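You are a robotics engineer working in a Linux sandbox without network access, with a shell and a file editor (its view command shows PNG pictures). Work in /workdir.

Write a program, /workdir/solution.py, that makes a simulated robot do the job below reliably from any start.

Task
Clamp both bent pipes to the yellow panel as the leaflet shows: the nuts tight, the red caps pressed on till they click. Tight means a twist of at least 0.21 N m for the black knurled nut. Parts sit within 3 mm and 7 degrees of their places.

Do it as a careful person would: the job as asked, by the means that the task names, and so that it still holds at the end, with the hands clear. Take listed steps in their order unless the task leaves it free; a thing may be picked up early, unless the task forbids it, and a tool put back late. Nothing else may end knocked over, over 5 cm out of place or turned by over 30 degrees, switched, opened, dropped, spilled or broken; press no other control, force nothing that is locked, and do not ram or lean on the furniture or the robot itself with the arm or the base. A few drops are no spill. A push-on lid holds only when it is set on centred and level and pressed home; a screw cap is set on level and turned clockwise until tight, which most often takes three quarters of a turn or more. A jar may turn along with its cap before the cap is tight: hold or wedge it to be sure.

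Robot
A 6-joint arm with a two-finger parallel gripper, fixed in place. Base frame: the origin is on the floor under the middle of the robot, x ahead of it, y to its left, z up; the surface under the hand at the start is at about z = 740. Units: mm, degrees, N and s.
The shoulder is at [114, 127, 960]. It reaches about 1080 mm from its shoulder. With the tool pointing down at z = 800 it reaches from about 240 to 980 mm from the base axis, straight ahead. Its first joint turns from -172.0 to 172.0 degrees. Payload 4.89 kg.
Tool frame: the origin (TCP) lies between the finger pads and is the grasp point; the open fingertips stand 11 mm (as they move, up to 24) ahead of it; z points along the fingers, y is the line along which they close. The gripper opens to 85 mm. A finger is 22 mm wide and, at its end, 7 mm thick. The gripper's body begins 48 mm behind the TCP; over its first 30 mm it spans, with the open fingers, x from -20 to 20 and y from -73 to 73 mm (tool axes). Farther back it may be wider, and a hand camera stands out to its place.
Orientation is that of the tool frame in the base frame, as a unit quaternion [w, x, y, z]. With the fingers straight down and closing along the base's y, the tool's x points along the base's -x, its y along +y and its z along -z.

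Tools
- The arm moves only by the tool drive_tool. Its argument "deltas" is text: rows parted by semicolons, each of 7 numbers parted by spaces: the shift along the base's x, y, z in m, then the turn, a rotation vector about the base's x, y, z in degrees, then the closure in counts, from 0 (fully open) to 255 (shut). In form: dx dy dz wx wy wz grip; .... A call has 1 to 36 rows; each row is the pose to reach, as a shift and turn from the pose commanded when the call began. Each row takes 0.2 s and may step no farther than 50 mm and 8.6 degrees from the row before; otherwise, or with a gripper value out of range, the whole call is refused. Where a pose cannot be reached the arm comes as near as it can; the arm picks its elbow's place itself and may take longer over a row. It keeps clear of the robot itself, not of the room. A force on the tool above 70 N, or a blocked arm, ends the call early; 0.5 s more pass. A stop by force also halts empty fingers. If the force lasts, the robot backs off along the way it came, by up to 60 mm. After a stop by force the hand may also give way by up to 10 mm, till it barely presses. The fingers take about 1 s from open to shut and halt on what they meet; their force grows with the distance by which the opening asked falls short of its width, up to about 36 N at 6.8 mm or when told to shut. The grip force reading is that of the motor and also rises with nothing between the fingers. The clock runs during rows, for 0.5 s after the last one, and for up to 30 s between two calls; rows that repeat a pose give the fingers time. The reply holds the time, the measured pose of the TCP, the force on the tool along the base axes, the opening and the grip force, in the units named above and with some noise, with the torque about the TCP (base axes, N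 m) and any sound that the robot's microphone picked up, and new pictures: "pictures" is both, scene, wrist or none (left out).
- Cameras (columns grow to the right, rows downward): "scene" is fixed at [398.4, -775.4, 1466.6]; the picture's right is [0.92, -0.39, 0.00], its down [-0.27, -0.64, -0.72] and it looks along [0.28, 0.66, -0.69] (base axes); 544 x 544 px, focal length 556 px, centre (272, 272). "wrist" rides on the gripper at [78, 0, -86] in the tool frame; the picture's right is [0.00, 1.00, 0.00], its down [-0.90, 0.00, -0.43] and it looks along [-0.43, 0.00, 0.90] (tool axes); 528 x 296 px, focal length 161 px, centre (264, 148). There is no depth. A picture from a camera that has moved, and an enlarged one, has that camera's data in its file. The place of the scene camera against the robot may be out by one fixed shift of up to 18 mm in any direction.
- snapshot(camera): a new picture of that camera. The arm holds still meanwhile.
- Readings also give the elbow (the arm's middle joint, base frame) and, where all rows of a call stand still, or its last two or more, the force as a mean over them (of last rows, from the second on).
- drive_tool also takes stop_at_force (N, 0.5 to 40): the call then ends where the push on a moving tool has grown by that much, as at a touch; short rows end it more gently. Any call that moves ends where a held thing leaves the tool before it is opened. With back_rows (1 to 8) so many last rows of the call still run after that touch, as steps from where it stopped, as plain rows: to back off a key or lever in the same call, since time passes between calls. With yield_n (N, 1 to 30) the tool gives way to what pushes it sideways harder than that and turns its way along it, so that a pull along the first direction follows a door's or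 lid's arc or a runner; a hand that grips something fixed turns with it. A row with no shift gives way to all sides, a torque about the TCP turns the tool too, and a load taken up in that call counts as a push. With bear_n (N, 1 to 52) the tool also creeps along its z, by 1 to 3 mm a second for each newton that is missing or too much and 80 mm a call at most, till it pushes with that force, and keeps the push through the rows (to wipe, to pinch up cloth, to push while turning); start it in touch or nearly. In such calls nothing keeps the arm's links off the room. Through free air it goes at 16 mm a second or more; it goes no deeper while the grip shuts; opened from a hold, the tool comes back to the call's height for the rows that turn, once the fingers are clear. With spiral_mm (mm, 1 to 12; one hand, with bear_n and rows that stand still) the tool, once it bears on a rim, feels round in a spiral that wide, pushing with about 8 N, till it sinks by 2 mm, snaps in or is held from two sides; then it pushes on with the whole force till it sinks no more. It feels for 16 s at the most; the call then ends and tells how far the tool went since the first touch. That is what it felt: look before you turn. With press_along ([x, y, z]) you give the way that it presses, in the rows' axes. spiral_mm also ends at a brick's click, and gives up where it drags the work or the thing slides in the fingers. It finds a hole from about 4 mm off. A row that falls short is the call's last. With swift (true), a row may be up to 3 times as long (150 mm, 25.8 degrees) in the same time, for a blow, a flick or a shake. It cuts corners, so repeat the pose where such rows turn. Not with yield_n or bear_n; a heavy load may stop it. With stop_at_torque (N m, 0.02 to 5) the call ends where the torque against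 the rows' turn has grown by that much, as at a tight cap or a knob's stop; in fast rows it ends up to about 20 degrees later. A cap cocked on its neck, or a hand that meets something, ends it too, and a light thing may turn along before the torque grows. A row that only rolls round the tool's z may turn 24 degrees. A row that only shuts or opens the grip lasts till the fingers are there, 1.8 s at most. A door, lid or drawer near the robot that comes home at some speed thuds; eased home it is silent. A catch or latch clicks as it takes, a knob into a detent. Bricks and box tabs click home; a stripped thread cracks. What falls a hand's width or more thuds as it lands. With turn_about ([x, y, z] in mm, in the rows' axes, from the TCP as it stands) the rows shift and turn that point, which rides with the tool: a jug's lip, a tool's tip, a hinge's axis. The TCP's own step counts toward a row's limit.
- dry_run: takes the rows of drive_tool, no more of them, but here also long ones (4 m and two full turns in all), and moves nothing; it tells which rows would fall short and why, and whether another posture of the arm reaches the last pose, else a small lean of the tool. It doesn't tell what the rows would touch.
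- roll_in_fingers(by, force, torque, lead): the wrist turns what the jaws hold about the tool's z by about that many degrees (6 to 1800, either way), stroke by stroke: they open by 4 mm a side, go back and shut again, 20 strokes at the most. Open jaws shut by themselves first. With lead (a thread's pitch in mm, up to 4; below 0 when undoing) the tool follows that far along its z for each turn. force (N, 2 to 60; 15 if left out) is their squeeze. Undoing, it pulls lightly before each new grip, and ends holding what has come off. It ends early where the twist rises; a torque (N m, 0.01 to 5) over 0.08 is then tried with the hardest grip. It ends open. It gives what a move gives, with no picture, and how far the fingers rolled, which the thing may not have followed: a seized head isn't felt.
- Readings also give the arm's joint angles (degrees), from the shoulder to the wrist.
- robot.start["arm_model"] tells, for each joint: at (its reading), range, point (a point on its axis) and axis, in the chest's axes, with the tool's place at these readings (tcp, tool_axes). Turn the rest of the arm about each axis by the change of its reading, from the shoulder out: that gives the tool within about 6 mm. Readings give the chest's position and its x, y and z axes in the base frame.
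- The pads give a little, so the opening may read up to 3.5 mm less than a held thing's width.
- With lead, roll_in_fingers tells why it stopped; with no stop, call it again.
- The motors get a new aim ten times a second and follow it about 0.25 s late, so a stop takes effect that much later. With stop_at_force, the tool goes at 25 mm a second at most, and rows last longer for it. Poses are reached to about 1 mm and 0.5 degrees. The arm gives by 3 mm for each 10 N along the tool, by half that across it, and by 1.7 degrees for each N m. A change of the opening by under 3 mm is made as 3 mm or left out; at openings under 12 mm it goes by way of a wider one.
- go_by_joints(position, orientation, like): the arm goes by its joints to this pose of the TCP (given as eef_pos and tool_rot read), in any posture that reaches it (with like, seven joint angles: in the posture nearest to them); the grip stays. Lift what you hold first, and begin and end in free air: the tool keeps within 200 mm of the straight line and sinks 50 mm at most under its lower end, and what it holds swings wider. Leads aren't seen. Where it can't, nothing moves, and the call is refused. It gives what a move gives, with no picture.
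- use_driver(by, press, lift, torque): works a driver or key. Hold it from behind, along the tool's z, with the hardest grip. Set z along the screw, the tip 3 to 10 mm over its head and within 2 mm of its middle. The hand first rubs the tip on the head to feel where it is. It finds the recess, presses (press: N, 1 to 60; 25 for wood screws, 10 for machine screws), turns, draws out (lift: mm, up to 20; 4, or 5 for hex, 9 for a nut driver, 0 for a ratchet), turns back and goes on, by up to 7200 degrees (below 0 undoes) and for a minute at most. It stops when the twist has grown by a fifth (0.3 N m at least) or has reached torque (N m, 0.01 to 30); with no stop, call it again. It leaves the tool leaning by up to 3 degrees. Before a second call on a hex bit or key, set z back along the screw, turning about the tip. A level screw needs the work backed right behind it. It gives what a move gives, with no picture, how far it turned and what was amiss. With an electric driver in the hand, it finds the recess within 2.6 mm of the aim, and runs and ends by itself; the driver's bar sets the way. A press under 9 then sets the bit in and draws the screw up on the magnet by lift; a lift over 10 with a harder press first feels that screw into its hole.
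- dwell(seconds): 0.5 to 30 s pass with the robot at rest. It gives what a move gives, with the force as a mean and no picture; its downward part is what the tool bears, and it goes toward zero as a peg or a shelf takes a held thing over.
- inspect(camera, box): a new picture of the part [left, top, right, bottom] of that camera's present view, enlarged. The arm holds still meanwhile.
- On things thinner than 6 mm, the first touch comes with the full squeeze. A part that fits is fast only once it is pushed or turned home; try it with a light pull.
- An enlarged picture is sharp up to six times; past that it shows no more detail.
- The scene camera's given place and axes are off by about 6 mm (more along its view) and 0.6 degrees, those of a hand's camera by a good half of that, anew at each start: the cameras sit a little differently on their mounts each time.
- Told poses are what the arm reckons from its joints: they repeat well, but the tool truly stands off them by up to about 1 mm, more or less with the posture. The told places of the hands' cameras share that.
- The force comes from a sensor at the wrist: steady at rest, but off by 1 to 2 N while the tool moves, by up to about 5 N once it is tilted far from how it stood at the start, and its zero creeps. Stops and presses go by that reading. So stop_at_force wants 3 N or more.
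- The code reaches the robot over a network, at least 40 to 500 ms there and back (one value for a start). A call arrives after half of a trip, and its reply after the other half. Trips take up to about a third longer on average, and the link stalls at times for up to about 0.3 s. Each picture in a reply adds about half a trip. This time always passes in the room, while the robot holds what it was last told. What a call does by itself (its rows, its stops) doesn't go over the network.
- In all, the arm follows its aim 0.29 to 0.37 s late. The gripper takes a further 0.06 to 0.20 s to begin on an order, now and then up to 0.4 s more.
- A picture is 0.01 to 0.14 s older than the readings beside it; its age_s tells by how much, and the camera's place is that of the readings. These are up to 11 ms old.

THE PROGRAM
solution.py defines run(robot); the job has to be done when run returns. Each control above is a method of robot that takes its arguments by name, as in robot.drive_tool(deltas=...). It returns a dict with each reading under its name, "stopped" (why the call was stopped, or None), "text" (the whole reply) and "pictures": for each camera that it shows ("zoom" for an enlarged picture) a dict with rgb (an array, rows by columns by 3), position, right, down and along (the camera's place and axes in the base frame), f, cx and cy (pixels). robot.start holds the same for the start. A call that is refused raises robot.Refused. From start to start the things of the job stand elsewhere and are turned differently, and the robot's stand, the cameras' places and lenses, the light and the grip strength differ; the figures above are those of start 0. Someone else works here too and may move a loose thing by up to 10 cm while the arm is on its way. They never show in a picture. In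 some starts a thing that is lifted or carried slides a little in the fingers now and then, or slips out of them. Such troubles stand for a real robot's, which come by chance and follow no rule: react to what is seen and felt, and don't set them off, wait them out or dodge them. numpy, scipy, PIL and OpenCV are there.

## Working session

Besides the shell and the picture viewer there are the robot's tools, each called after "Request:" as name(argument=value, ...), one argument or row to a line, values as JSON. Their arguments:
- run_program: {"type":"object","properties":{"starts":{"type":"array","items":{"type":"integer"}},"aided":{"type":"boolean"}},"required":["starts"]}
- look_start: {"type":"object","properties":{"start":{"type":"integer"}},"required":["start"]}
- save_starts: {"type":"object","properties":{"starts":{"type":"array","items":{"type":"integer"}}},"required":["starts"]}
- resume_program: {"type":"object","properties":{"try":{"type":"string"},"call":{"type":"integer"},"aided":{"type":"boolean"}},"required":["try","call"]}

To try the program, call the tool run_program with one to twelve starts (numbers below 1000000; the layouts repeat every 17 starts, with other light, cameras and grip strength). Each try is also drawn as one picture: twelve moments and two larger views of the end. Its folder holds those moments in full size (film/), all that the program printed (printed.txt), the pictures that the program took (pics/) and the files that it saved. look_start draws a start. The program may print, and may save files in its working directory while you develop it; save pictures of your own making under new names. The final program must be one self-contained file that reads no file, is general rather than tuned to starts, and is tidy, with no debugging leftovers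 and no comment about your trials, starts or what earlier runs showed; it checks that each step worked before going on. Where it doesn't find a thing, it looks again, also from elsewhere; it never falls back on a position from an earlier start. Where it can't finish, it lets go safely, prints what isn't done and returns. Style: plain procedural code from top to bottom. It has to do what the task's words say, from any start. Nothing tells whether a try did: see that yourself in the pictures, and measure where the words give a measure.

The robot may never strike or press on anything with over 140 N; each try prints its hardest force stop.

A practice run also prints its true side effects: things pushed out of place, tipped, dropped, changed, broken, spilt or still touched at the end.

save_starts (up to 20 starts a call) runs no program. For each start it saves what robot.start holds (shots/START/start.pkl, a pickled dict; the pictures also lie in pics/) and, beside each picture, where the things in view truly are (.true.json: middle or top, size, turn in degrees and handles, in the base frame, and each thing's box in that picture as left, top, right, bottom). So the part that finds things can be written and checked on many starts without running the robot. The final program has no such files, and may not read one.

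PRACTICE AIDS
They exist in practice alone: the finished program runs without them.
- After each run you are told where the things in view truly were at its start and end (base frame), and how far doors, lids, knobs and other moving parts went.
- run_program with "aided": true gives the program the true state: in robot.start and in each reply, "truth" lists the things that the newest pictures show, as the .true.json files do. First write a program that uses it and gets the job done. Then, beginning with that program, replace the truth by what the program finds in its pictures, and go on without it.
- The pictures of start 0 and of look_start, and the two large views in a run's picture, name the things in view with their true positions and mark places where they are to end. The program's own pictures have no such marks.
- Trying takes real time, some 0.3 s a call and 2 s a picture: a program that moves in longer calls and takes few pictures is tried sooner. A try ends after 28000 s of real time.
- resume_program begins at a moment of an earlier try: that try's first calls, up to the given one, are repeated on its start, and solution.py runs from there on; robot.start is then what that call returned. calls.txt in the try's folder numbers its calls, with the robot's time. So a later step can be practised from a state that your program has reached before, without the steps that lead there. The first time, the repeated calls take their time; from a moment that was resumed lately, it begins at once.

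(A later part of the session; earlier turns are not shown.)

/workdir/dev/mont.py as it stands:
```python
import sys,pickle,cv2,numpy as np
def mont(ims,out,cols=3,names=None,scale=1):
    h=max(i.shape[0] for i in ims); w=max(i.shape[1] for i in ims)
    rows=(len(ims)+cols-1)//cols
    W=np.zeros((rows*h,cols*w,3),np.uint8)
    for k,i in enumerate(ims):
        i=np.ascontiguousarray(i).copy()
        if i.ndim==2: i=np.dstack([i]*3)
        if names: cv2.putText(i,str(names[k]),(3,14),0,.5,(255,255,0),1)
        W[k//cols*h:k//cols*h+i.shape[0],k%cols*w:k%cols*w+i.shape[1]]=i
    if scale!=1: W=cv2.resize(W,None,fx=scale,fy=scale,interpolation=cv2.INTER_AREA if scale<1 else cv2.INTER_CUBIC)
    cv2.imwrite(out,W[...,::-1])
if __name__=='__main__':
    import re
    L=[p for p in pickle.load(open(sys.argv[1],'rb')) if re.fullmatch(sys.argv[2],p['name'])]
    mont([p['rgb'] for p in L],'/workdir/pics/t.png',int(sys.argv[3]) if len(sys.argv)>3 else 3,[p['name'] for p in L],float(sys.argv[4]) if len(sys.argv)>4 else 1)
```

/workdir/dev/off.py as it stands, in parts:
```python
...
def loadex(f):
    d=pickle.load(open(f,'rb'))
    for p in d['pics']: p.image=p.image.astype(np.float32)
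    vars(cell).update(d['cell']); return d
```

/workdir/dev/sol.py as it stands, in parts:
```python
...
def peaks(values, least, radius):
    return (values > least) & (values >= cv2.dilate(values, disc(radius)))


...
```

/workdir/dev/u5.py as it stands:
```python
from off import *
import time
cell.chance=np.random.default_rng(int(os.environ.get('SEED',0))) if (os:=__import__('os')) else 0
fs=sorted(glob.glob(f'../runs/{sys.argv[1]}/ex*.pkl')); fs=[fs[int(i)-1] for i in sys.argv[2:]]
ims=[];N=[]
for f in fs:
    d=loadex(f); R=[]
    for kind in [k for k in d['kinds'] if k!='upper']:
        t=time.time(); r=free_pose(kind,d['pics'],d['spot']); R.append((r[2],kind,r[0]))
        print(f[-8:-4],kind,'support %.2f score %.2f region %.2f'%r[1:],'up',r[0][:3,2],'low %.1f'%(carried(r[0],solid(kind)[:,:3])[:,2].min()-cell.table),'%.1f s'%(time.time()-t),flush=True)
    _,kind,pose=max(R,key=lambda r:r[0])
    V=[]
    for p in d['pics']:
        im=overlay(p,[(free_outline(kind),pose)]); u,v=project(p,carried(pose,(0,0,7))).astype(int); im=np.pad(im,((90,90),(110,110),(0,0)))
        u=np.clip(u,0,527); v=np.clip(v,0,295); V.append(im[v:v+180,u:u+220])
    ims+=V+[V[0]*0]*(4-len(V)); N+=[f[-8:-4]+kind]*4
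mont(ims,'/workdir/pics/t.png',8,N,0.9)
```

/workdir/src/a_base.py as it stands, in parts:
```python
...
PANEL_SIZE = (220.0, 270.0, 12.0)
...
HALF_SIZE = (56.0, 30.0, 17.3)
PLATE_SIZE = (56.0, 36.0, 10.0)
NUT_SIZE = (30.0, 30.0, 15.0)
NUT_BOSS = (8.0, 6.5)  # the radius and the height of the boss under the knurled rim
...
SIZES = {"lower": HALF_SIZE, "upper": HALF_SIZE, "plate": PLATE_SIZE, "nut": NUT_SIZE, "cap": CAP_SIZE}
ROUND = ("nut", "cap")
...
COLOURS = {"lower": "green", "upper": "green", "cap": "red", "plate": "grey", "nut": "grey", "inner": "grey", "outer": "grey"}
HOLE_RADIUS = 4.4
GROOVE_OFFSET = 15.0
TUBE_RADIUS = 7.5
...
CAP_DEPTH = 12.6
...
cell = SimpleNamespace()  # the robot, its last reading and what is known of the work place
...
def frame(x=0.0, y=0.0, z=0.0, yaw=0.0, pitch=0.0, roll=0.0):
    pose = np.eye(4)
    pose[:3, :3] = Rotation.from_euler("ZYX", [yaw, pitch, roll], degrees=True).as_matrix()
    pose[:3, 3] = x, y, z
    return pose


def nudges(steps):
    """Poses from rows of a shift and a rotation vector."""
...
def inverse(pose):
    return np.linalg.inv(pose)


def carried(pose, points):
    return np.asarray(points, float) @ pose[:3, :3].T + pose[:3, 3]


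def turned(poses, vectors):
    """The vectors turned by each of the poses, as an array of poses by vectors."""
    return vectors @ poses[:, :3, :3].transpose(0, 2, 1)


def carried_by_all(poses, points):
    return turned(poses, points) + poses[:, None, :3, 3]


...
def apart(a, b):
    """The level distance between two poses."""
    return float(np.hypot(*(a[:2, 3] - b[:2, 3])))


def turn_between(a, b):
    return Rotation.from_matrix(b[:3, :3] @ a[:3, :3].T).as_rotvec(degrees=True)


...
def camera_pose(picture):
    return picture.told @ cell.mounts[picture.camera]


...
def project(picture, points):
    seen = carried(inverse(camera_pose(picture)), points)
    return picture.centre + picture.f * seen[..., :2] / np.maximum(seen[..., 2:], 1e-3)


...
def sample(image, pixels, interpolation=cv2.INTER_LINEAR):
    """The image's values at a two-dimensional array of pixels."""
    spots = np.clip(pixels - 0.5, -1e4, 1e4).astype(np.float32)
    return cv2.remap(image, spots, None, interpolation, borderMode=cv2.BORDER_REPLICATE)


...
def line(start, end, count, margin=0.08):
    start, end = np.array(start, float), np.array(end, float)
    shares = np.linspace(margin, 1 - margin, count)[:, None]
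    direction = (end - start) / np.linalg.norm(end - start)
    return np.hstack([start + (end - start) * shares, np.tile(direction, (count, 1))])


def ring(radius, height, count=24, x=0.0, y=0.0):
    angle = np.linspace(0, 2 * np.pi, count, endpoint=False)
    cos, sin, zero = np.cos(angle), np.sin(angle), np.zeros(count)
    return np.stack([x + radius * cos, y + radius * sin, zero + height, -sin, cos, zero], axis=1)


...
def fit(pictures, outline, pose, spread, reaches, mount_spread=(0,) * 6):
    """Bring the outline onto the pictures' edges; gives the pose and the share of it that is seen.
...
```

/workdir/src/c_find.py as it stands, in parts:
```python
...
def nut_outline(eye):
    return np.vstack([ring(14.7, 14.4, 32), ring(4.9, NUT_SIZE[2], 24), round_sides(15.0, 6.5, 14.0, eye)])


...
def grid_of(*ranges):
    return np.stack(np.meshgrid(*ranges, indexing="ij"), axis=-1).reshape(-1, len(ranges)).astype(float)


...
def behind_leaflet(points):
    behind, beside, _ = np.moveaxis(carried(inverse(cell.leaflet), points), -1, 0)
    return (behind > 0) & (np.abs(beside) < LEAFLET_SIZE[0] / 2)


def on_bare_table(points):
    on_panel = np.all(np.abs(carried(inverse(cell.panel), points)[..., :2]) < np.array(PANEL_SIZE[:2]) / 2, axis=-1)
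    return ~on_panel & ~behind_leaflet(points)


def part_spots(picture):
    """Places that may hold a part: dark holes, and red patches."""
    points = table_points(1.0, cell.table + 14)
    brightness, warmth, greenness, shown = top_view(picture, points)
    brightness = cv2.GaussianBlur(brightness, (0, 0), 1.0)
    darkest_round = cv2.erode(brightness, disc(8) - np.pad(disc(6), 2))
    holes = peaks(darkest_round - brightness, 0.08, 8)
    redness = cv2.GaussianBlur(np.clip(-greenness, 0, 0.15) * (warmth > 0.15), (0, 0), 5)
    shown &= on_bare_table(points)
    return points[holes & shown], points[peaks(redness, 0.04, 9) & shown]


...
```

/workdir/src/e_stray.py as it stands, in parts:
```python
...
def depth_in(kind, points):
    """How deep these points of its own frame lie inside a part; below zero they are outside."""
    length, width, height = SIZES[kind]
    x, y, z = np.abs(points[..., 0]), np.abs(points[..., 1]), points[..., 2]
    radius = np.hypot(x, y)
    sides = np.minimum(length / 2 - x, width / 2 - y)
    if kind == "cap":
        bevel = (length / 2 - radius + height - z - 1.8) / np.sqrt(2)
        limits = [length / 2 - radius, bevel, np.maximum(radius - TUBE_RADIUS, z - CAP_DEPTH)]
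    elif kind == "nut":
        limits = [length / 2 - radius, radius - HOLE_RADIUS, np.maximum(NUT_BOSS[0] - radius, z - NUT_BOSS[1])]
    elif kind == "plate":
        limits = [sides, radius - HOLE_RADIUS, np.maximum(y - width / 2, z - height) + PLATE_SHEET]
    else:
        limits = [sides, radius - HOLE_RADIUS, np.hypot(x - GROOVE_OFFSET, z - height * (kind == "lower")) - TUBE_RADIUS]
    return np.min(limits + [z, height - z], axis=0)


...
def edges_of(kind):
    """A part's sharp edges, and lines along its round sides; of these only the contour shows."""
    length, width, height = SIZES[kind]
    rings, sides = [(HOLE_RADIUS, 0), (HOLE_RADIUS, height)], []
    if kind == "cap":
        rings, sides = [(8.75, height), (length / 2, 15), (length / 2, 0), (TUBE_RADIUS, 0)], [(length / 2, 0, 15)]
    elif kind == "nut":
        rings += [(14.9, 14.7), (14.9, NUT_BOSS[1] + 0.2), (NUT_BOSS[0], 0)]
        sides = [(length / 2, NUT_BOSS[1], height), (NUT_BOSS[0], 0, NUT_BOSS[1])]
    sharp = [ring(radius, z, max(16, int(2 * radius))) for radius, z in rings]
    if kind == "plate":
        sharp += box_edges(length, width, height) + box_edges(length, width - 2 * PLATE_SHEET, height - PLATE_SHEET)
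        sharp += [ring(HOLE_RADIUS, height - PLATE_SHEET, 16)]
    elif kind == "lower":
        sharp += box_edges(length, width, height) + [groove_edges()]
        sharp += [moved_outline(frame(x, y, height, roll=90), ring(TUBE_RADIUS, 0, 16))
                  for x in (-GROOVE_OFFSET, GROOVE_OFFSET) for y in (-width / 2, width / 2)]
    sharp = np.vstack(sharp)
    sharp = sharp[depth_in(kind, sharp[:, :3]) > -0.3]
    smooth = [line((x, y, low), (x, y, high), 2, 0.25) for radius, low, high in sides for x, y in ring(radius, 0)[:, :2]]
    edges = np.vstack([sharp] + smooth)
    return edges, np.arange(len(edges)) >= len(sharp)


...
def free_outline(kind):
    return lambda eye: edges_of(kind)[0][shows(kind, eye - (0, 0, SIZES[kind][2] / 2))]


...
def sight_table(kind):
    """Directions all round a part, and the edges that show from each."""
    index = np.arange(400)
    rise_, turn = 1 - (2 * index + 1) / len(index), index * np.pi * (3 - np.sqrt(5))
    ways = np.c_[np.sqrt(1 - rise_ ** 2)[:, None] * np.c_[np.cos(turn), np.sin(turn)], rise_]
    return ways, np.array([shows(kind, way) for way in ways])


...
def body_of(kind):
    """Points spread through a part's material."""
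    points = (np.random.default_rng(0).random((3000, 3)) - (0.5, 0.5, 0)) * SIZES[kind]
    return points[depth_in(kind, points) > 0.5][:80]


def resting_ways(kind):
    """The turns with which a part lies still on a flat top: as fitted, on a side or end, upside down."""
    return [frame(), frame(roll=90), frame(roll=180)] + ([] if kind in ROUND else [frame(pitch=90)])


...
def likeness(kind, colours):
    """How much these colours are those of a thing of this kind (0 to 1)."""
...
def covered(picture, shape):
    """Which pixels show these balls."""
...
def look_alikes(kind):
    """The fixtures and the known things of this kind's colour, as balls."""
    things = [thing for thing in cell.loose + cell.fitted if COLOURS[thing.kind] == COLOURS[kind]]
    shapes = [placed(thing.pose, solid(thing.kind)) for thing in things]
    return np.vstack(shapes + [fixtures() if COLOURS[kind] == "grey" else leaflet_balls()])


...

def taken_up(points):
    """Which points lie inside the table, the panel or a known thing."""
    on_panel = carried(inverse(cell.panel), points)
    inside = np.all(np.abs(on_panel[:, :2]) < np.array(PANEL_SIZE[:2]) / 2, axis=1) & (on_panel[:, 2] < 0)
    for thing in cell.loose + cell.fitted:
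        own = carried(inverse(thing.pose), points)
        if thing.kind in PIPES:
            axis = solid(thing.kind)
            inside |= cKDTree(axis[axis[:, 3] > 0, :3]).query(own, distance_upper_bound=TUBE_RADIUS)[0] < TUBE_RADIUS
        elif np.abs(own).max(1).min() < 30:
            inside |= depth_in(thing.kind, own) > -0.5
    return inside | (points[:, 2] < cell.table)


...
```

```bash
cd /workdir && python3 - <<'E'
p='src/a_base.py'; s=open(p).read()
s=s.replace('NUT_SIZE = (30.0, 30.0, 15.0)','NUT_SIZE = (30.0, 30.0, 15.6)').replace('HOLE_RADIUS = 4.4','HOLE_RADIUS = 4.5')
open(p,'w').write(s)
p='src/c_find.py'; s=open(p).read()
s=s.replace('ring(14.7, 14.4, 32), ring(4.9, NUT_SIZE[2], 24)','ring(14.8, 14.5, 32), ring(4.7, NUT_SIZE[2], 24)')
open(p,'w').write(s)
p='src/e_stray.py'; s=open(p).read()
s=s.replace('''        rings, sides = [(8.75, height), (length / 2, 15), (length / 2, 0), (TUBE_RADIUS, 0)], [(length / 2, 0, 15)]
''','''        rings = [(8.75, height), (10.2, 15.2), (10.55, -0.2), (TUBE_RADIUS, 0.8), (TUBE_RADIUS, CAP_DEPTH)]
        sides = [(length / 2, 0, 15)]
''')
s=s.replace('rings += [(14.9, 14.7), (14.9, NUT_BOSS[1] + 0.2), (NUT_BOSS[0], 0)]','rings += [(14.8, 14.7), (14.8, NUT_BOSS[1]), (NUT_BOSS[0], 0)]')
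s=s.replace('''        limits = [length / 2 - radius, bevel, np.maximum(radius - TUBE_RADIUS, z - CAP_DEPTH)]
''','''        limits = [length / 2 - radius, bevel, np.maximum(radius - TUBE_RADIUS - np.maximum(0.8 - z, 0), z - CAP_DEPTH)]
''')
s=s.replace('''        limits = [length / 2 - radius, radius - HOLE_RADIUS, np.maximum(NUT_BOSS[0] - radius, z - NUT_BOSS[1])]
''','''        bevel = (length / 2 - radius + height - z - 1.0) / np.sqrt(2)
        limits = [length / 2 - radius, bevel, radius - HOLE_RADIUS, np.maximum(NUT_BOSS[0] - radius, z - NUT_BOSS[1])]
''')
old=s[s.index('def taken_up'):]
new='''def ground_under(points):
    """The height of the panel or the table under each point."""
    return np.where(over_panel(points), cell.panel[2, 3], cell.table)


def room_for(kind, pictures, spot):
    """A grid of 2 mm round a spot that tells where this kind's colour shows in all the pictures and nothing else is."""
    axes = [np.arange(-66, 67, 2.0)] * 2 + [np.arange(-11, 115, 2.0)]
    points = (grid_of(*axes) + (spot[0], spot[1], cell.table)).reshape(len(axes[0]), -1, 3)
    known = look_alikes(kind)
    like = np.mean([sample(likeness(kind, picture.image) * np.where(covered(picture, known), 0.6, 1), project(picture, points))
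                    for picture in pictures], axis=0)
    taken = points[..., 2] < ground_under(points)
    for thing in cell.loose + cell.fitted:
        if thing.kind in SIZES and apart(thing.pose, frame(*spot)) < 100:
            taken |= depth_in(thing.kind, carried(inverse(thing.pose), points)) > -0.5
    values = np.where(taken, -1.0, like ** 2).reshape([len(axis) for axis in axes])
    return SimpleNamespace(points=points.reshape(-1, 3), values=gaussian_filter(values, 0.7))


def grain_of(picture, spot, blur):
    """For each pixel, how clearly edges run there and which way (as a doubled angle), smoothed by so many mm."""
    pixel_size = carried(inverse(camera_pose(picture)), spot)[2] / picture.f
    down, across = np.gradient(np.log(picture.image + 10), pixel_size, axis=(0, 1))
    energy = (across ** 2 + down ** 2).sum(2, keepdims=True)
    field = np.dstack([(down ** 2 - across ** 2).sum(2), -2 * (across * down).sum(2)]) / (energy + 0.1 ** 2)
    return cv2.GaussianBlur(field.astype(np.float32), (0, 0), blur / pixel_size) * np.hypot(1, blur)


def agreement(kind, poses, picture, grain):
    """For each pose, how much of a part's edges is seen in the picture, less a toll for what should be."""
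    edges, (ways, showing) = edges_of(kind)[0].astype(np.float32), sight_table(kind)
    seen = (inverse(camera_pose(picture)) @ poses).astype(np.float32)
    points, along = carried_by_all(seen, edges[:, :3]), turned(seen, edges[:, 3:])
    flat = points[..., :2] / points[..., 2:]
    right, down = np.moveaxis(along[..., :2] - flat * along[..., 2:], -1, 0)
    length = np.hypot(right, down) + 1e-6
    field = sample(grain, picture.centre + picture.f * flat)
    found = (field[..., 0] * (right ** 2 - down ** 2) + field[..., 1] * 2 * right * down) / length
    to_eye = -np.einsum("pij,pi->pj", seen[:, :3, :3], seen[:, :3, 3])
    return ((found - 0.2 * length) * showing[(to_eye @ ways.T).argmax(1)]).mean(1)


def heights_above_ground(kind, poses):
    points = carried_by_all(poses, edges_of(kind)[0][:, :3])
    return (points[..., 2] - ground_under(points)).min(1)


def match(kind, poses, room, grains):
    """How well a part at each pose fills the room of its colour, fits the pictures' edges and rests on the ground."""
    cells = np.round((carried_by_all(poses, body_of(kind)) - room.points[0]) / 2).astype(int)
    score = room.values[tuple(np.moveaxis(np.clip(cells, 0, np.array(room.values.shape) - 1), -1, 0))].mean(1)
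    if grains:
        score += 4 * np.mean([agreement(kind, poses, *grain) for grain in grains], axis=0)
        score += 0.15 / (1 + heights_above_ground(kind, poses) ** 2)
    return score


def climb(kind, poses, room, grains, stride, rounds):
    """Better the poses by random steps of about this length; gives them with their scores, the best first."""
    middle = frame(z=SIZES[kind][2] / 2)
    scores = match(kind, poses, room, grains)
    scale = stride * np.array([1, 1, 1, 6, 6, 0] if kind in ROUND else [1, 1, 1, 3, 3, 3])
    for _ in range(rounds):
        steps = cell.chance.normal(size=(len(poses), 6)) * scale * (cell.chance.random((len(poses), 6)) < 0.5)
        tried = poses @ middle @ nudges(steps) @ inverse(middle)
        new = match(kind, tried, room, grains)
        poses, scores = np.where((new > scores)[:, None, None], tried, poses), np.maximum(new, scores)
    order = np.argsort(-scores)
    return poses[order], scores[order]


def free_pose(kind, pictures, spot):
    """The pose of a part that lies in any way near this spot, and how sure that is."""
    room = room_for(kind, pictures, spot)
    near = np.hypot(*(room.points - spot)[:, :2].T) < 40
    weights = gaussian_filter(np.maximum(room.values, 0), 3).ravel() ** 4 * near + 1e-12
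    count, middle = 3000, frame(z=SIZES[kind][2] / 2)
    yaws = nudges(cell.chance.random((count, 1)) * (0, 0, 0, 0, 0, 360))
    poses = yaws @ cell.chance.choice(resting_ways(kind), count)
    poses[::2, :3, :3] = Rotation.from_quat(cell.chance.normal(size=(count // 2, 4))).as_matrix()
    poses[:, :3, 3] = cell.chance.choice(room.points, count, p=weights / weights.sum())
    poses, scores = climb(kind, poses @ inverse(middle), room, [], 2.5, 6)
    twin = middle @ frame(roll=180) @ inverse(middle)
    for blur, keep, rounds in ((2.5, 1500, 3), (2.5, 300, 25), (1.5, 100, 40), (0.8, 25, 70), (0.4, 8, 90)):
        grains = [(picture, grain_of(picture, spot, blur)) for picture in pictures]
        poses, scores = climb(kind, np.vstack([poses[:keep], poses[:keep] @ twin]), room, grains, 0.7 * blur, rounds)
    other = [s for p, s in zip(poses, scores) if p[:3, 2] @ poses[0][:3, 2] < 0]  # DEV
    pose, support = fit(pictures, free_outline(kind), poses[0], (1, 1, 1, 2, 2, 0 if kind in ROUND else 2), (1.2, 0.8, 0.6))
    return pose, support, scores[0], match(kind, pose[None], room, [])[0], scores[0] - other[0], np.linalg.norm(turn_between(pose, poses[0]))
'''
open(p,'w').write(s.replace(old,new))
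p='src/c_find.py'; s=open(p).read()
old=s[s.index('def on_bare_table'):s.index('def part_spots')]
new='''def over_panel(points):
    own = np.abs(carried(inverse(cell.panel), points))
    return (own[..., 0] < PANEL_SIZE[0] / 2) & (own[..., 1] < PANEL_SIZE[1] / 2)


'''
s=s.replace(old,new).replace('shown &= on_bare_table(points)','shown &= ~over_panel(points) & ~behind_leaflet(points)')
open(p,'w').write(s)
E
python3 dev/build.py; cd dev; sed -i "s/region %.2f'%r/region %.2f twin %.2f dfit %.1f'%r/" u5.py
(python3 u5.py 046_start52 1 2 3 4 5 6 7 8 9 10 11 12 13 14 15 16 17 18 > /tmp/a.txt; ) & sleep 20;  python3 u5.py 046_start53 1 2 3 4 5 6 7 8 9 10 11 12 13 14 15 16 17; wait; cat /tmp/a.txt
```

```text
ex01 lower support 0.68 score 2.55 region 0.94 twin 0.37 dfit 0.2 up [-0. -0. -1.] low 11.5 5.2 s
ex02 lower support 0.60 score 2.31 region 0.79 twin 0.46 dfit 0.8 up [0.02 0.01 1.  ] low 11.6 4.8 s
ex03 lower support 0.74 score 2.84 region 0.92 twin 0.58 dfit 1.9 up [-0.01  0.01  1.  ] low 12.0 4.3 s
ex04 lower support 0.62 score 1.65 region 0.75 twin 0.30 dfit 0.6 up [-0.    0.02  1.  ] low 11.7 4.6 s
ex05 lower support 0.67 score 2.63 region 0.93 twin 0.52 dfit 0.5 up [ 0.01 -0.    1.  ] low -0.3 4.5 s
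ex06 cap support 0.27 score 1.65 region 0.90 twin 0.19 dfit 0.8 up [ 0.21 -0.05  0.98] low 0.2 4.4 s
ex07 cap support 0.68 score 2.29 region 0.88 twin 0.18 dfit 2.4 up [ 0.    0.02 -1.  ] low 0.2 3.7 s
ex08 cap support 0.68 score 2.18 region 0.90 twin 0.42 dfit 1.5 up [-0.01 -0.01  1.  ] low 0.6 3.9 s
ex09 cap support 0.34 score 1.73 region 0.87 twin 0.17 dfit 0.8 up [-0.24  0.24  0.94] low 0.3 4.2 s
ex10 plate support 0.64 score 2.33 region 0.74 twin 0.80 dfit 0.9 up [-0.04 -0.47  0.88] low 10.3 5.8 s
ex10 nut support 0.18 score 1.12 region 0.85 twin 0.06 dfit 0.8 up [ 0.06  0.76 -0.65] low 6.7 5.1 s
ex11 plate support 0.46 score 2.54 region 0.65 twin 0.88 dfit 1.8 up [ 0.01  0.05 -1.  ] low 11.9 4.7 s
ex11 nut support 0.17 score 1.01 region 0.91 twin 0.08 dfit 0.7 up [ 0.   -0.1  -0.99] low 10.9 4.7 s
ex12 plate support 0.72 score 2.03 region 0.85 twin 0.40 dfit 1.5 up [-0.04 -0.5   0.86] low 10.5 5.3 s
ex12 nut support 0.68 score 1.88 region 0.83 twin 0.42 dfit 0.6 up [-0.01  0.    1.  ] low -0.3 3.7 s
ex13 plate support 0.19 score 0.57 region 0.14 twin 0.22 dfit 0.9 up [ 0.2  -0.03 -0.98] low -0.3 5.2 s
ex13 nut support 0.68 score 1.85 region 0.73 twin 0.40 dfit 0.5 up [ 0.01  0.01 -1.  ] low -0.0 3.7 s
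ex14 plate support 0.53 score 1.19 region 0.28 twin 0.32 dfit 2.6 up [-0.04  0.04 -1.  ] low 13.0 4.5 s
ex14 nut support 0.71 score 1.84 region 0.60 twin 0.43 dfit 1.4 up [ 0. -0. -1.] low 12.1 3.0 s
ex15 plate support 0.58 score 2.71 region 0.81 twin 0.97 dfit 0.7 up [ 0.04 -0.03 -1.  ] low 0.6 3.4 s
ex15 nut support 0.26 score 1.16 region 0.90 twin 0.13 dfit 1.6 up [-0.64  0.72 -0.26] low -0.4 2.9 s
ex16 plate support 0.25 score 0.52 region 0.06 twin 0.06 dfit 1.0 up [-0.12 -0.11 -0.99] low 10.9 3.0 s
ex16 nut support 0.33 score 0.38 region 0.00 twin 0.06 dfit 1.2 up [ 0.32  0.94 -0.12] low 11.4 2.9 s
ex17 plate support 0.21 score 0.45 region 0.12 twin 0.02 dfit 0.9 up [ 0.29 -0.92 -0.28] low 7.7 3.1 s
ex17 nut support 0.04 score 0.19 region 0.18 twin 0.00 dfit 0.9 up [ 0.57 -0.82 -0.01] low 0.2 2.8 s
ex01 lower support 0.68 score 2.45 region 0.95 twin 0.38 dfit 0.4 up [-0.  0. -1.] low 11.6 3.0 s
ex02 lower support 0.71 score 2.36 region 0.89 twin 0.41 dfit 0.8 up [ 0.01  0.06 -1.  ] low 11.5 3.1 s
ex03 lower support 0.78 score 2.36 region 0.93 twin 0.81 dfit 0.8 up [ 0.6  -0.73 -0.32] low 0.2 2.8 s
ex04 lower support 0.75 score 2.59 region 0.97 twin 0.39 dfit 0.6 up [ 0.  0. -1.] low 12.0 3.0 s
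ex05 lower support 0.68 score 2.20 region 0.97 twin 0.28 dfit 0.3 up [0.47 0.89 0.  ] low 0.4 2.5 s
ex06 lower support 0.82 score 2.58 region 0.97 twin 0.36 dfit 0.4 up [ 0.01  0.01 -1.  ] low 0.2 2.5 s
ex07 cap support 0.67 score 1.83 region 0.75 twin 0.57 dfit 0.1 up [-0.01  0.01  1.  ] low 12.3 2.2 s
ex08 cap support 0.71 score 2.32 region 0.90 twin 0.26 dfit 1.4 up [-0.02 -0.   -1.  ] low 0.5 3.3 s
ex09 cap support 0.70 score 2.33 region 0.88 twin 0.19 dfit 1.6 up [-0.01 -0.01 -1.  ] low 0.3 3.5 s
ex10 cap support 0.58 score 2.05 region 0.78 twin 0.22 dfit 1.8 up [-0.03  0.01 -1.  ] low 0.5 3.9 s
ex11 plate support 0.46 score 2.80 region 0.78 twin 1.12 dfit 0.9 up [ 0.22  0.02 -0.98] low 2.0 4.7 s
ex11 nut support 0.23 score 1.17 region 0.94 twin 0.12 dfit 1.3 up [ 0.03  1.   -0.05] low -0.1 4.8 s
ex12 plate support 0.20 score 0.53 region 0.21 twin 0.10 dfit 1.0 up [-0.15 -0.17 -0.97] low 1.8 4.8 s
ex12 nut support 0.58 score 1.71 region 0.87 twin 0.43 dfit 2.5 up [-0.02 -0.02  1.  ] low -0.2 4.0 s
ex13 plate support 0.33 score 1.13 region 0.62 twin 0.35 dfit 1.0 up [-0.26  0.96  0.07] low 0.1 5.7 s
ex13 nut support 0.23 score 1.14 region 0.93 twin 0.02 dfit 0.4 up [-0.27  0.92 -0.29] low 5.9 3.6 s
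ex14 plate support 0.27 score 0.59 region 0.23 twin 0.23 dfit 1.0 up [-0.35  0.21 -0.91] low 0.1 4.4 s
ex14 nut support 0.66 score 1.67 region 0.77 twin 0.36 dfit 0.8 up [ 0.01 -0.01 -1.  ] low -0.0 3.4 s
ex15 plate support 0.69 score 2.43 region 0.83 twin 0.83 dfit 1.8 up [-0.  0.  1.] low 0.6 4.8 s
ex15 nut support 0.13 score 1.11 region 0.93 twin 0.00 dfit 2.2 up [ 0.24 -0.84  0.48] low -0.9 4.5 s
ex16 plate support 0.64 score 2.67 region 0.81 twin 0.94 dfit 0.9 up [-0.06 -0.03 -1.  ] low 0.3 4.7 s
ex16 nut support 0.43 score 1.19 region 0.93 twin 0.16 dfit 1.1 up [-0.86 -0.51 -0.1 ] low -1.0 3.9 s
ex17 plate support 0.15 score 0.65 region 0.30 twin 0.07 dfit 0.6 up [-0.09 -1.   -0.  ] low 0.2 4.2 s
ex17 nut support 0.17 score 0.53 region 0.33 twin 0.09 dfit 0.3 up [ 0.08  1.   -0.02] low -0.0 4.1 s
ex18 plate support 0.02 score -0.18 region 0.10 twin 0.13 dfit 0.2 up [-0.18 -0.61  0.77] low 86.0 5.5 s
ex18 nut support 0.14 score 0.07 region 0.13 twin 0.06 dfit 1.1 up [-0.81 -0.58  0.04] low 79.1 5.0 s
```

View /workdir/pics/t.png

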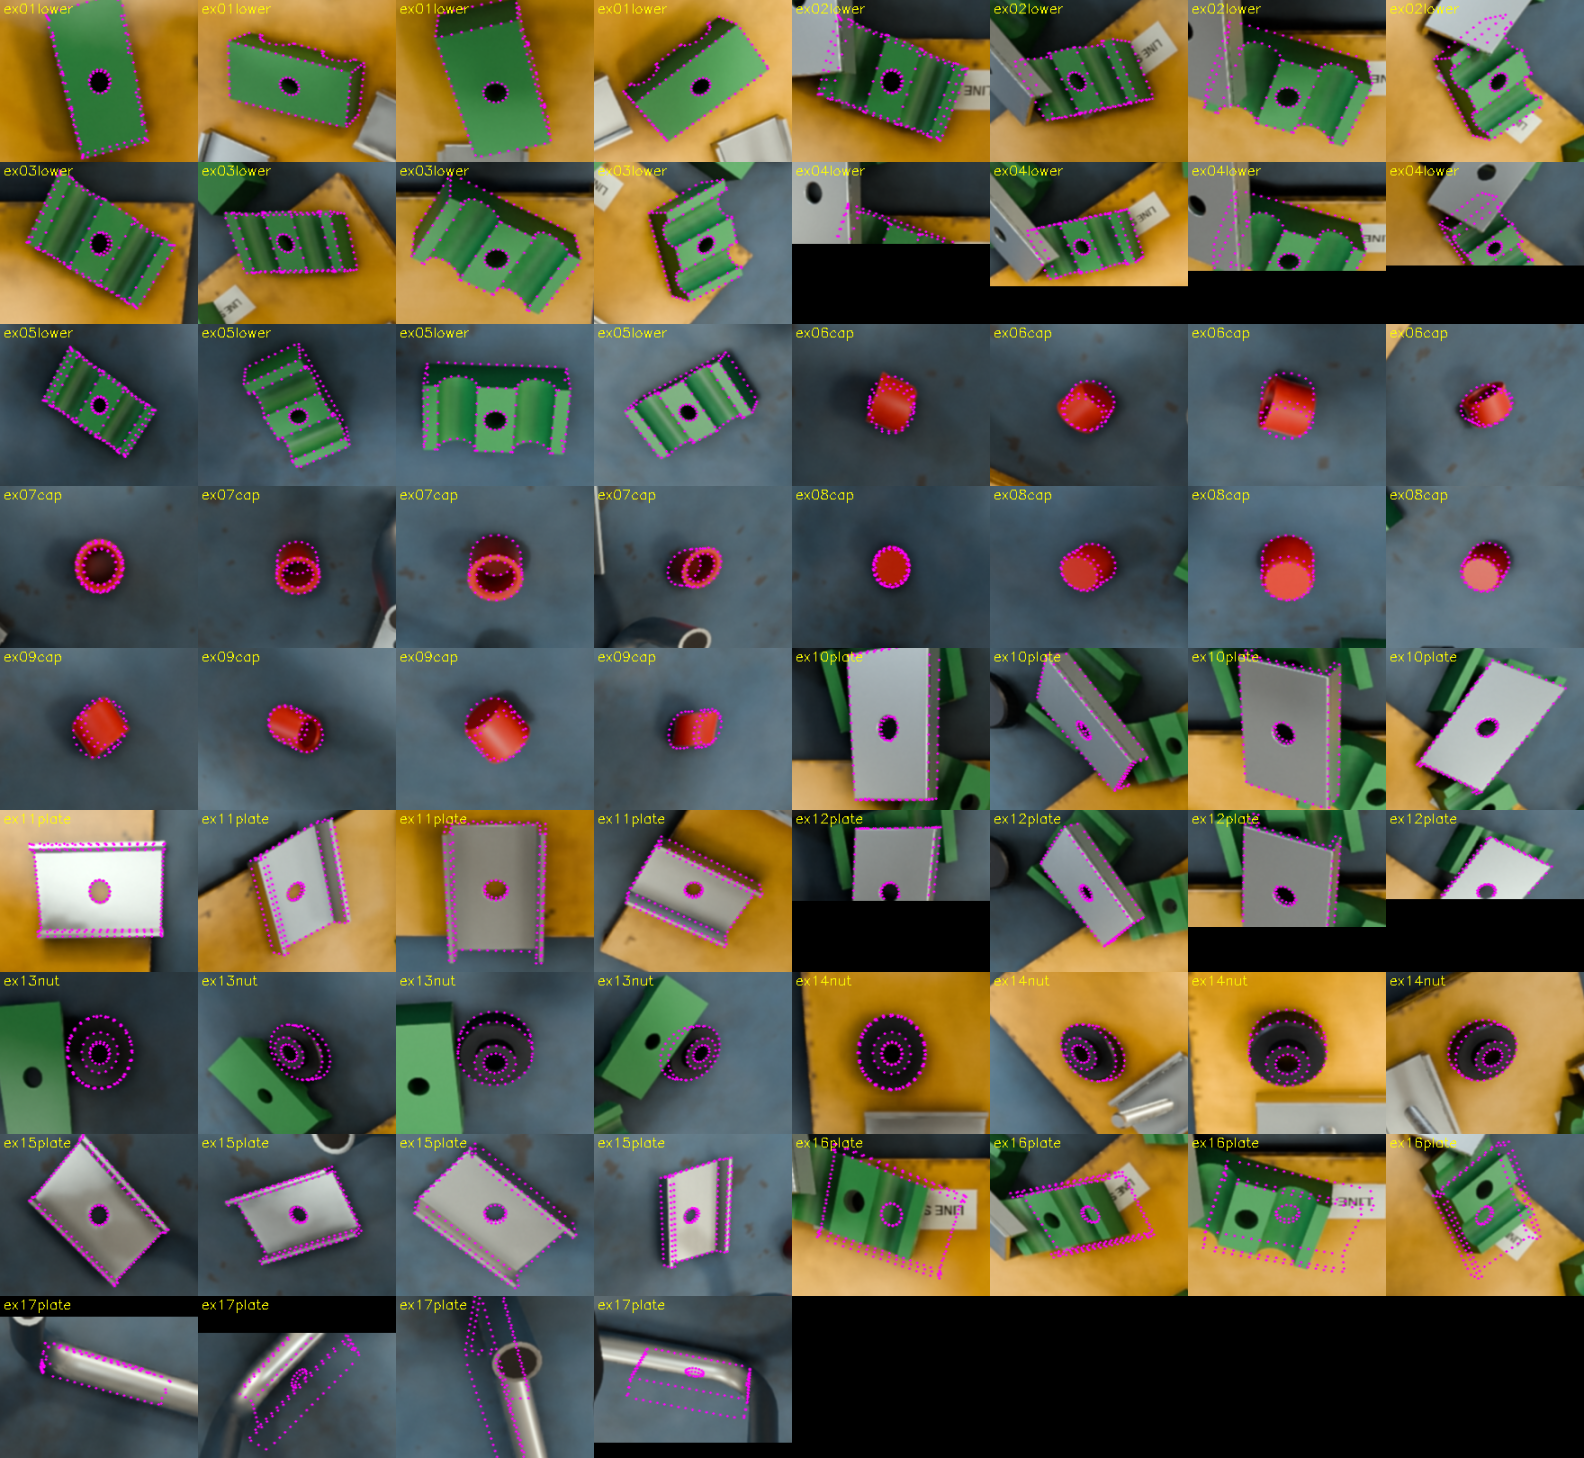

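```bash
cd /workdir && python3 - <<'E'
p='src/e_stray.py'; s=open(p).read()
s=s.replace('''def free_pose(''','''def survivors(kind, poses, scores, count):
    """The best of these ranked poses, with a handicap for each better one that is much like it."""
    marks = np.round(np.c_[1.5 * poses[:, :3, 2], carried_by_all(poses, np.array([[0, 0, SIZES[kind][2] / 2]]))[:, 0] / 25])
    earlier, handicaps = Counter(), []
    for mark in map(tuple, marks):
        handicaps.append(3 * earlier[mark] / count)
        earlier[mark] += 1
    return poses[np.argsort(handicaps - scores)[:count]]


def free_pose(''')
s=s.replace('''        poses, scores = climb(kind, np.vstack([poses[:keep], poses[:keep] @ twin]), room, grains, 0.7 * blur, rounds)
''','''        poses = survivors(kind, poses, scores, keep)
        poses, scores = climb(kind, np.vstack([poses, poses @ twin]), room, grains, 0.7 * blur, rounds)
''').replace('((2.5, 1500, 3), (2.5, 300, 25), (1.5, 100, 40), (0.8, 25, 70), (0.4, 8, 90))','((2.5, 1500, 3), (2.0, 400, 25), (1.2, 150, 40), (0.7, 40, 70), (0.4, 10, 90))')
open(p,'w').write(s)
E
python3 dev/build.py; cd dev
cat > u8.py <<'E'
from off import *
cell.chance=np.random.default_rng(0); kind='plate'
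ys=np.arange(12,22,.125); zs=np.arange(-3,14,.125); A=np.zeros((len(zs),len(ys)))
for run,n in [(52,16),(53,15),(53,11)]:
    d=loadex(f'../runs/046_start{run}/ex{n:02d}.pkl'); pose=free_pose(kind,d['pics'],d['spot'])[0]
    c=carried(pose,(0,0,8)); pose=frame(c[0],c[1],float(ground_under(c))+10,np.degrees(np.arctan2(pose[1,0],pose[0,0])),roll=180)
    for p in d['pics']:
        g=grain_of(p,d['spot'],.15)
        for i,z in enumerate(zs):
            E=np.array([np.vstack([line((-25,s*y,z),(25,s*y,z),10) for s in(1,-1)]) for y in ys]); px=project(p,carried(pose,E[...,:3])); t=project(p,carried(pose,E[...,:3]+.1*E[...,3:]))-px; t/=np.linalg.norm(t,axis=-1,keepdims=True)
            f=sample(g,px); A[i]+=np.maximum(f[...,0]*(t[...,0]**2-t[...,1]**2)+f[...,1]*2*t[...,0]*t[...,1],0).mean(1)
for i,j in zip(*np.nonzero(peaks(A.astype(np.float32),.5*A.max(),5))): print('y %.2f z %.2f  %.2f'%(ys[j],zs[i],A[i,j]/A.max()))
E
python3 u8.py & for s in 0 1 2; do SEED=$s python3 u5.py 046_start53 6 7 8 9; done; wait
```

```text
ex06 cap support 0.69 score 1.77 region 0.90 twin 0.13 dfit 2.0 up [ 0.35  0.94 -0.02] low 0.3 5.1 s
ex07 cap support 0.66 score 2.28 region 0.89 twin 0.15 dfit 1.8 up [ 0.02  0.01 -1.  ] low 0.3 5.1 s
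ex08 cap support 0.71 score 2.17 region 0.91 twin 0.38 dfit 2.5 up [-0.01 -0.    1.  ] low 0.6 4.0 s
ex09 cap support 0.72 score 1.73 region 0.91 twin 0.00 dfit 2.1 up [-0.8  -0.59 -0.04] low 0.2 2.9 s
ex06 cap support 0.70 score 1.77 region 0.89 twin 0.13 dfit 2.1 up [ 0.35  0.94 -0.01] low 0.4 4.5 s
y 18.38 z -1.00  1.00
y 16.75 z -0.75  0.77
y 18.25 z 1.25  0.90
y 15.25 z 2.12  0.60
y 21.12 z 3.12  0.65
y 16.75 z 3.25  0.76
y 15.25 z 6.50  0.80
y 17.50 z 6.75  0.63
y 21.75 z 6.88  0.61
y 18.88 z 7.50  0.79
y 19.38 z 9.88  0.76
y 17.50 z 10.25  0.78
y 15.62 z 10.75  0.57
y 16.12 z 13.00  0.63
y 19.50 z 13.25  0.80
ex07 cap support 0.65 score 2.31 region 0.89 twin 0.18 dfit 2.0 up [-0.01  0.01 -1.  ] low 0.2 3.5 s
ex08 cap support 0.70 score 2.17 region 0.91 twin 0.37 dfit 3.0 up [-0.01  0.    1.  ] low 0.6 2.7 s
ex09 cap support 0.69 score 1.75 region 0.89 twin 0.02 dfit 2.3 up [-0.8  -0.59 -0.04] low 0.3 2.8 s
ex06 cap support 0.71 score 1.77 region 0.91 twin 0.13 dfit 2.3 up [ 0.35  0.94 -0.01] low 0.4 2.7 s
ex07 cap support 0.63 score 2.30 region 0.89 twin 0.16 dfit 2.5 up [ 0.    0.02 -1.  ] low 0.3 2.6 s
ex08 cap support 0.70 score 2.18 region 0.91 twin 0.38 dfit 2.0 up [-0.01  0.    1.  ] low 0.6 2.4 s
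ex09 cap support 0.71 score 1.74 region 0.90 twin 0.01 dfit 4.6 up [-0.8  -0.6  -0.05] low 0.1 2.6 s
```

```bash
cd /workdir && sed -i 's/PLATE_SIZE = (56.0, 36.0, 10.0)/PLATE_SIZE = (56.0, 36.0, 10.6)/' src/a_base.py && python3 - <<'E'
p='src/e_stray.py'; s=open(p).read()
old=s[s.index('    other = [s for'):]
new='''    other = np.argmax(poses[:, :3, 2] @ poses[0, :3, 2] < 0)
    R = []
    for i in (0, other):
        pose, support = fit(pictures, free_outline(kind), poses[i], (1, 1, 1, 2, 2, 0 if kind in ROUND else 2), (1.2, 0.8, 0.6))
        R.append((pose, support))
    pose, support = R[0]
    return pose, support, scores[0], match(kind, pose[None], room, [])[0], scores[0] - scores[other], support - R[1][1]
'''
open(p,'w').write(s.replace(old,new))
E
python3 dev/build.py; cd dev; sed -i "s/dfit %.1f/dsup %.2f/" u5.py
(python3 u5.py 046_start52 1 3 5 7 8 9 10 11 12 14 15 16  > /tmp/a.txt; ) &  python3 u5.py 046_start53 2 6 7 8 9 10 11 13 14 15; wait; cat /tmp/a.txt
```

```text
ex02 lower support 0.60 score 2.31 region 0.79 twin 0.46 dsup 0.14 up [0.02 0.01 1.  ] low 11.6 5.7 s
ex06 cap support 0.70 score 1.75 region 0.87 twin 0.11 dsup 0.40 up [ 0.35  0.94 -0.02] low 0.3 4.5 s
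ex07 cap support 0.63 score 2.30 region 0.89 twin 0.16 dsup 0.20 up [ 0.    0.02 -1.  ] low 0.3 4.8 s
ex08 cap support 0.72 score 2.17 region 0.91 twin 0.38 dsup 0.36 up [-0.01 -0.    1.  ] low 0.6 4.6 s
ex09 cap support 0.68 score 1.76 region 0.90 twin 0.04 dsup 0.35 up [-0.8  -0.59 -0.04] low 0.2 4.7 s
ex10 plate support 0.74 score 2.35 region 0.72 twin 0.75 dsup 0.38 up [-0.04 -0.48  0.88] low 9.7 6.9 s
ex10 nut support 0.16 score 1.12 region 0.85 twin 0.08 dsup -0.03 up [ 0.05  0.79 -0.6 ] low 6.3 5.8 s
ex11 plate support 0.48 score 2.51 region 0.56 twin 0.87 dsup 0.13 up [ 0.    0.04 -1.  ] low 11.8 7.6 s
ex11 nut support 0.30 score 1.05 region 0.83 twin 0.02 dsup 0.03 up [ 0.03 -0.99 -0.1 ] low 11.4 5.4 s
ex13 plate support 0.23 score 0.54 region 0.09 twin 0.09 dsup 0.05 up [ 0.1  -0.06 -0.99] low 0.6 6.9 s
ex13 nut support 0.64 score 1.84 region 0.72 twin 0.36 dsup 0.26 up [ 0.01  0.01 -1.  ] low -0.1 5.1 s
ex14 plate support 0.53 score 1.17 region 0.28 twin 0.33 dsup 0.02 up [-0.04  0.04 -1.  ] low 12.9 5.3 s
ex14 nut support 0.72 score 1.84 region 0.60 twin 0.43 dsup 0.39 up [-0.  0. -1.] low 12.0 3.6 s
ex15 plate support 0.61 score 2.70 region 0.72 twin 0.97 dsup 0.17 up [ 0.04 -0.03 -1.  ] low 0.0 6.8 s
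ex15 nut support 0.27 score 1.15 region 0.89 twin 0.05 dsup 0.06 up [-0.65  0.72 -0.26] low -0.3 6.0 s
ex01 lower support 0.68 score 2.45 region 0.93 twin 0.38 dsup 0.25 up [-0.  0. -1.] low 11.6 5.9 s
ex03 lower support 0.78 score 2.36 region 0.93 twin 0.80 dsup 0.27 up [ 0.6  -0.73 -0.32] low 0.2 6.2 s
ex05 lower support 0.68 score 2.20 region 0.97 twin 0.24 dsup 0.16 up [0.46 0.89 0.  ] low 0.4 5.2 s
ex07 cap support 0.64 score 1.84 region 0.74 twin 0.55 dsup 0.36 up [0.   0.01 1.  ] low 12.4 4.0 s
ex08 cap support 0.69 score 2.30 region 0.89 twin 0.21 dsup 0.24 up [-0.01  0.   -1.  ] low 0.6 3.4 s
ex09 cap support 0.70 score 2.33 region 0.89 twin 0.18 dsup 0.21 up [-0.01 -0.   -1.  ] low 0.4 3.8 s
ex10 cap support 0.61 score 2.04 region 0.77 twin 0.18 dsup 0.15 up [-0.01  0.01 -1.  ] low 0.5 3.4 s
ex11 plate support 0.53 score 2.81 region 0.78 twin 0.99 dsup 0.03 up [ 0.22  0.03 -0.97] low 1.6 6.4 s
ex11 nut support 0.24 score 1.17 region 0.93 twin 0.01 dsup -0.00 up [ 0.03  1.   -0.01] low -0.3 6.7 s
ex12 plate support 0.21 score 0.56 region 0.16 twin 0.01 dsup -0.01 up [-0.1  -0.28 -0.95] low 0.2 6.2 s
ex12 nut support 0.59 score 1.69 region 0.86 twin 0.37 dsup 0.24 up [-0.02 -0.02  1.  ] low -0.2 5.0 s
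ex14 plate support 0.24 score 0.61 region 0.21 twin 0.04 dsup -0.01 up [-0.25  0.5  -0.83] low -1.0 8.3 s
ex14 nut support 0.65 score 1.67 region 0.76 twin 0.37 dsup 0.24 up [ 0.01 -0.01 -1.  ] low -0.0 4.9 s
ex15 plate support 0.70 score 2.41 region 0.82 twin 0.55 dsup 0.35 up [-0.  0.  1.] low 0.0 5.9 s
ex15 nut support 0.15 score 1.11 region 0.93 twin 0.01 dsup -0.07 up [ 0.24 -0.83  0.5 ] low -0.6 7.0 s
ex16 plate support 0.56 score 2.66 region 0.76 twin 0.96 dsup 0.19 up [ 0.02  0.02 -1.  ] low 0.4 4.4 s
ex16 nut support 0.38 score 1.17 region 0.91 twin 0.07 dsup 0.14 up [-0.86 -0.49 -0.1 ] low -1.2 3.9 s
```

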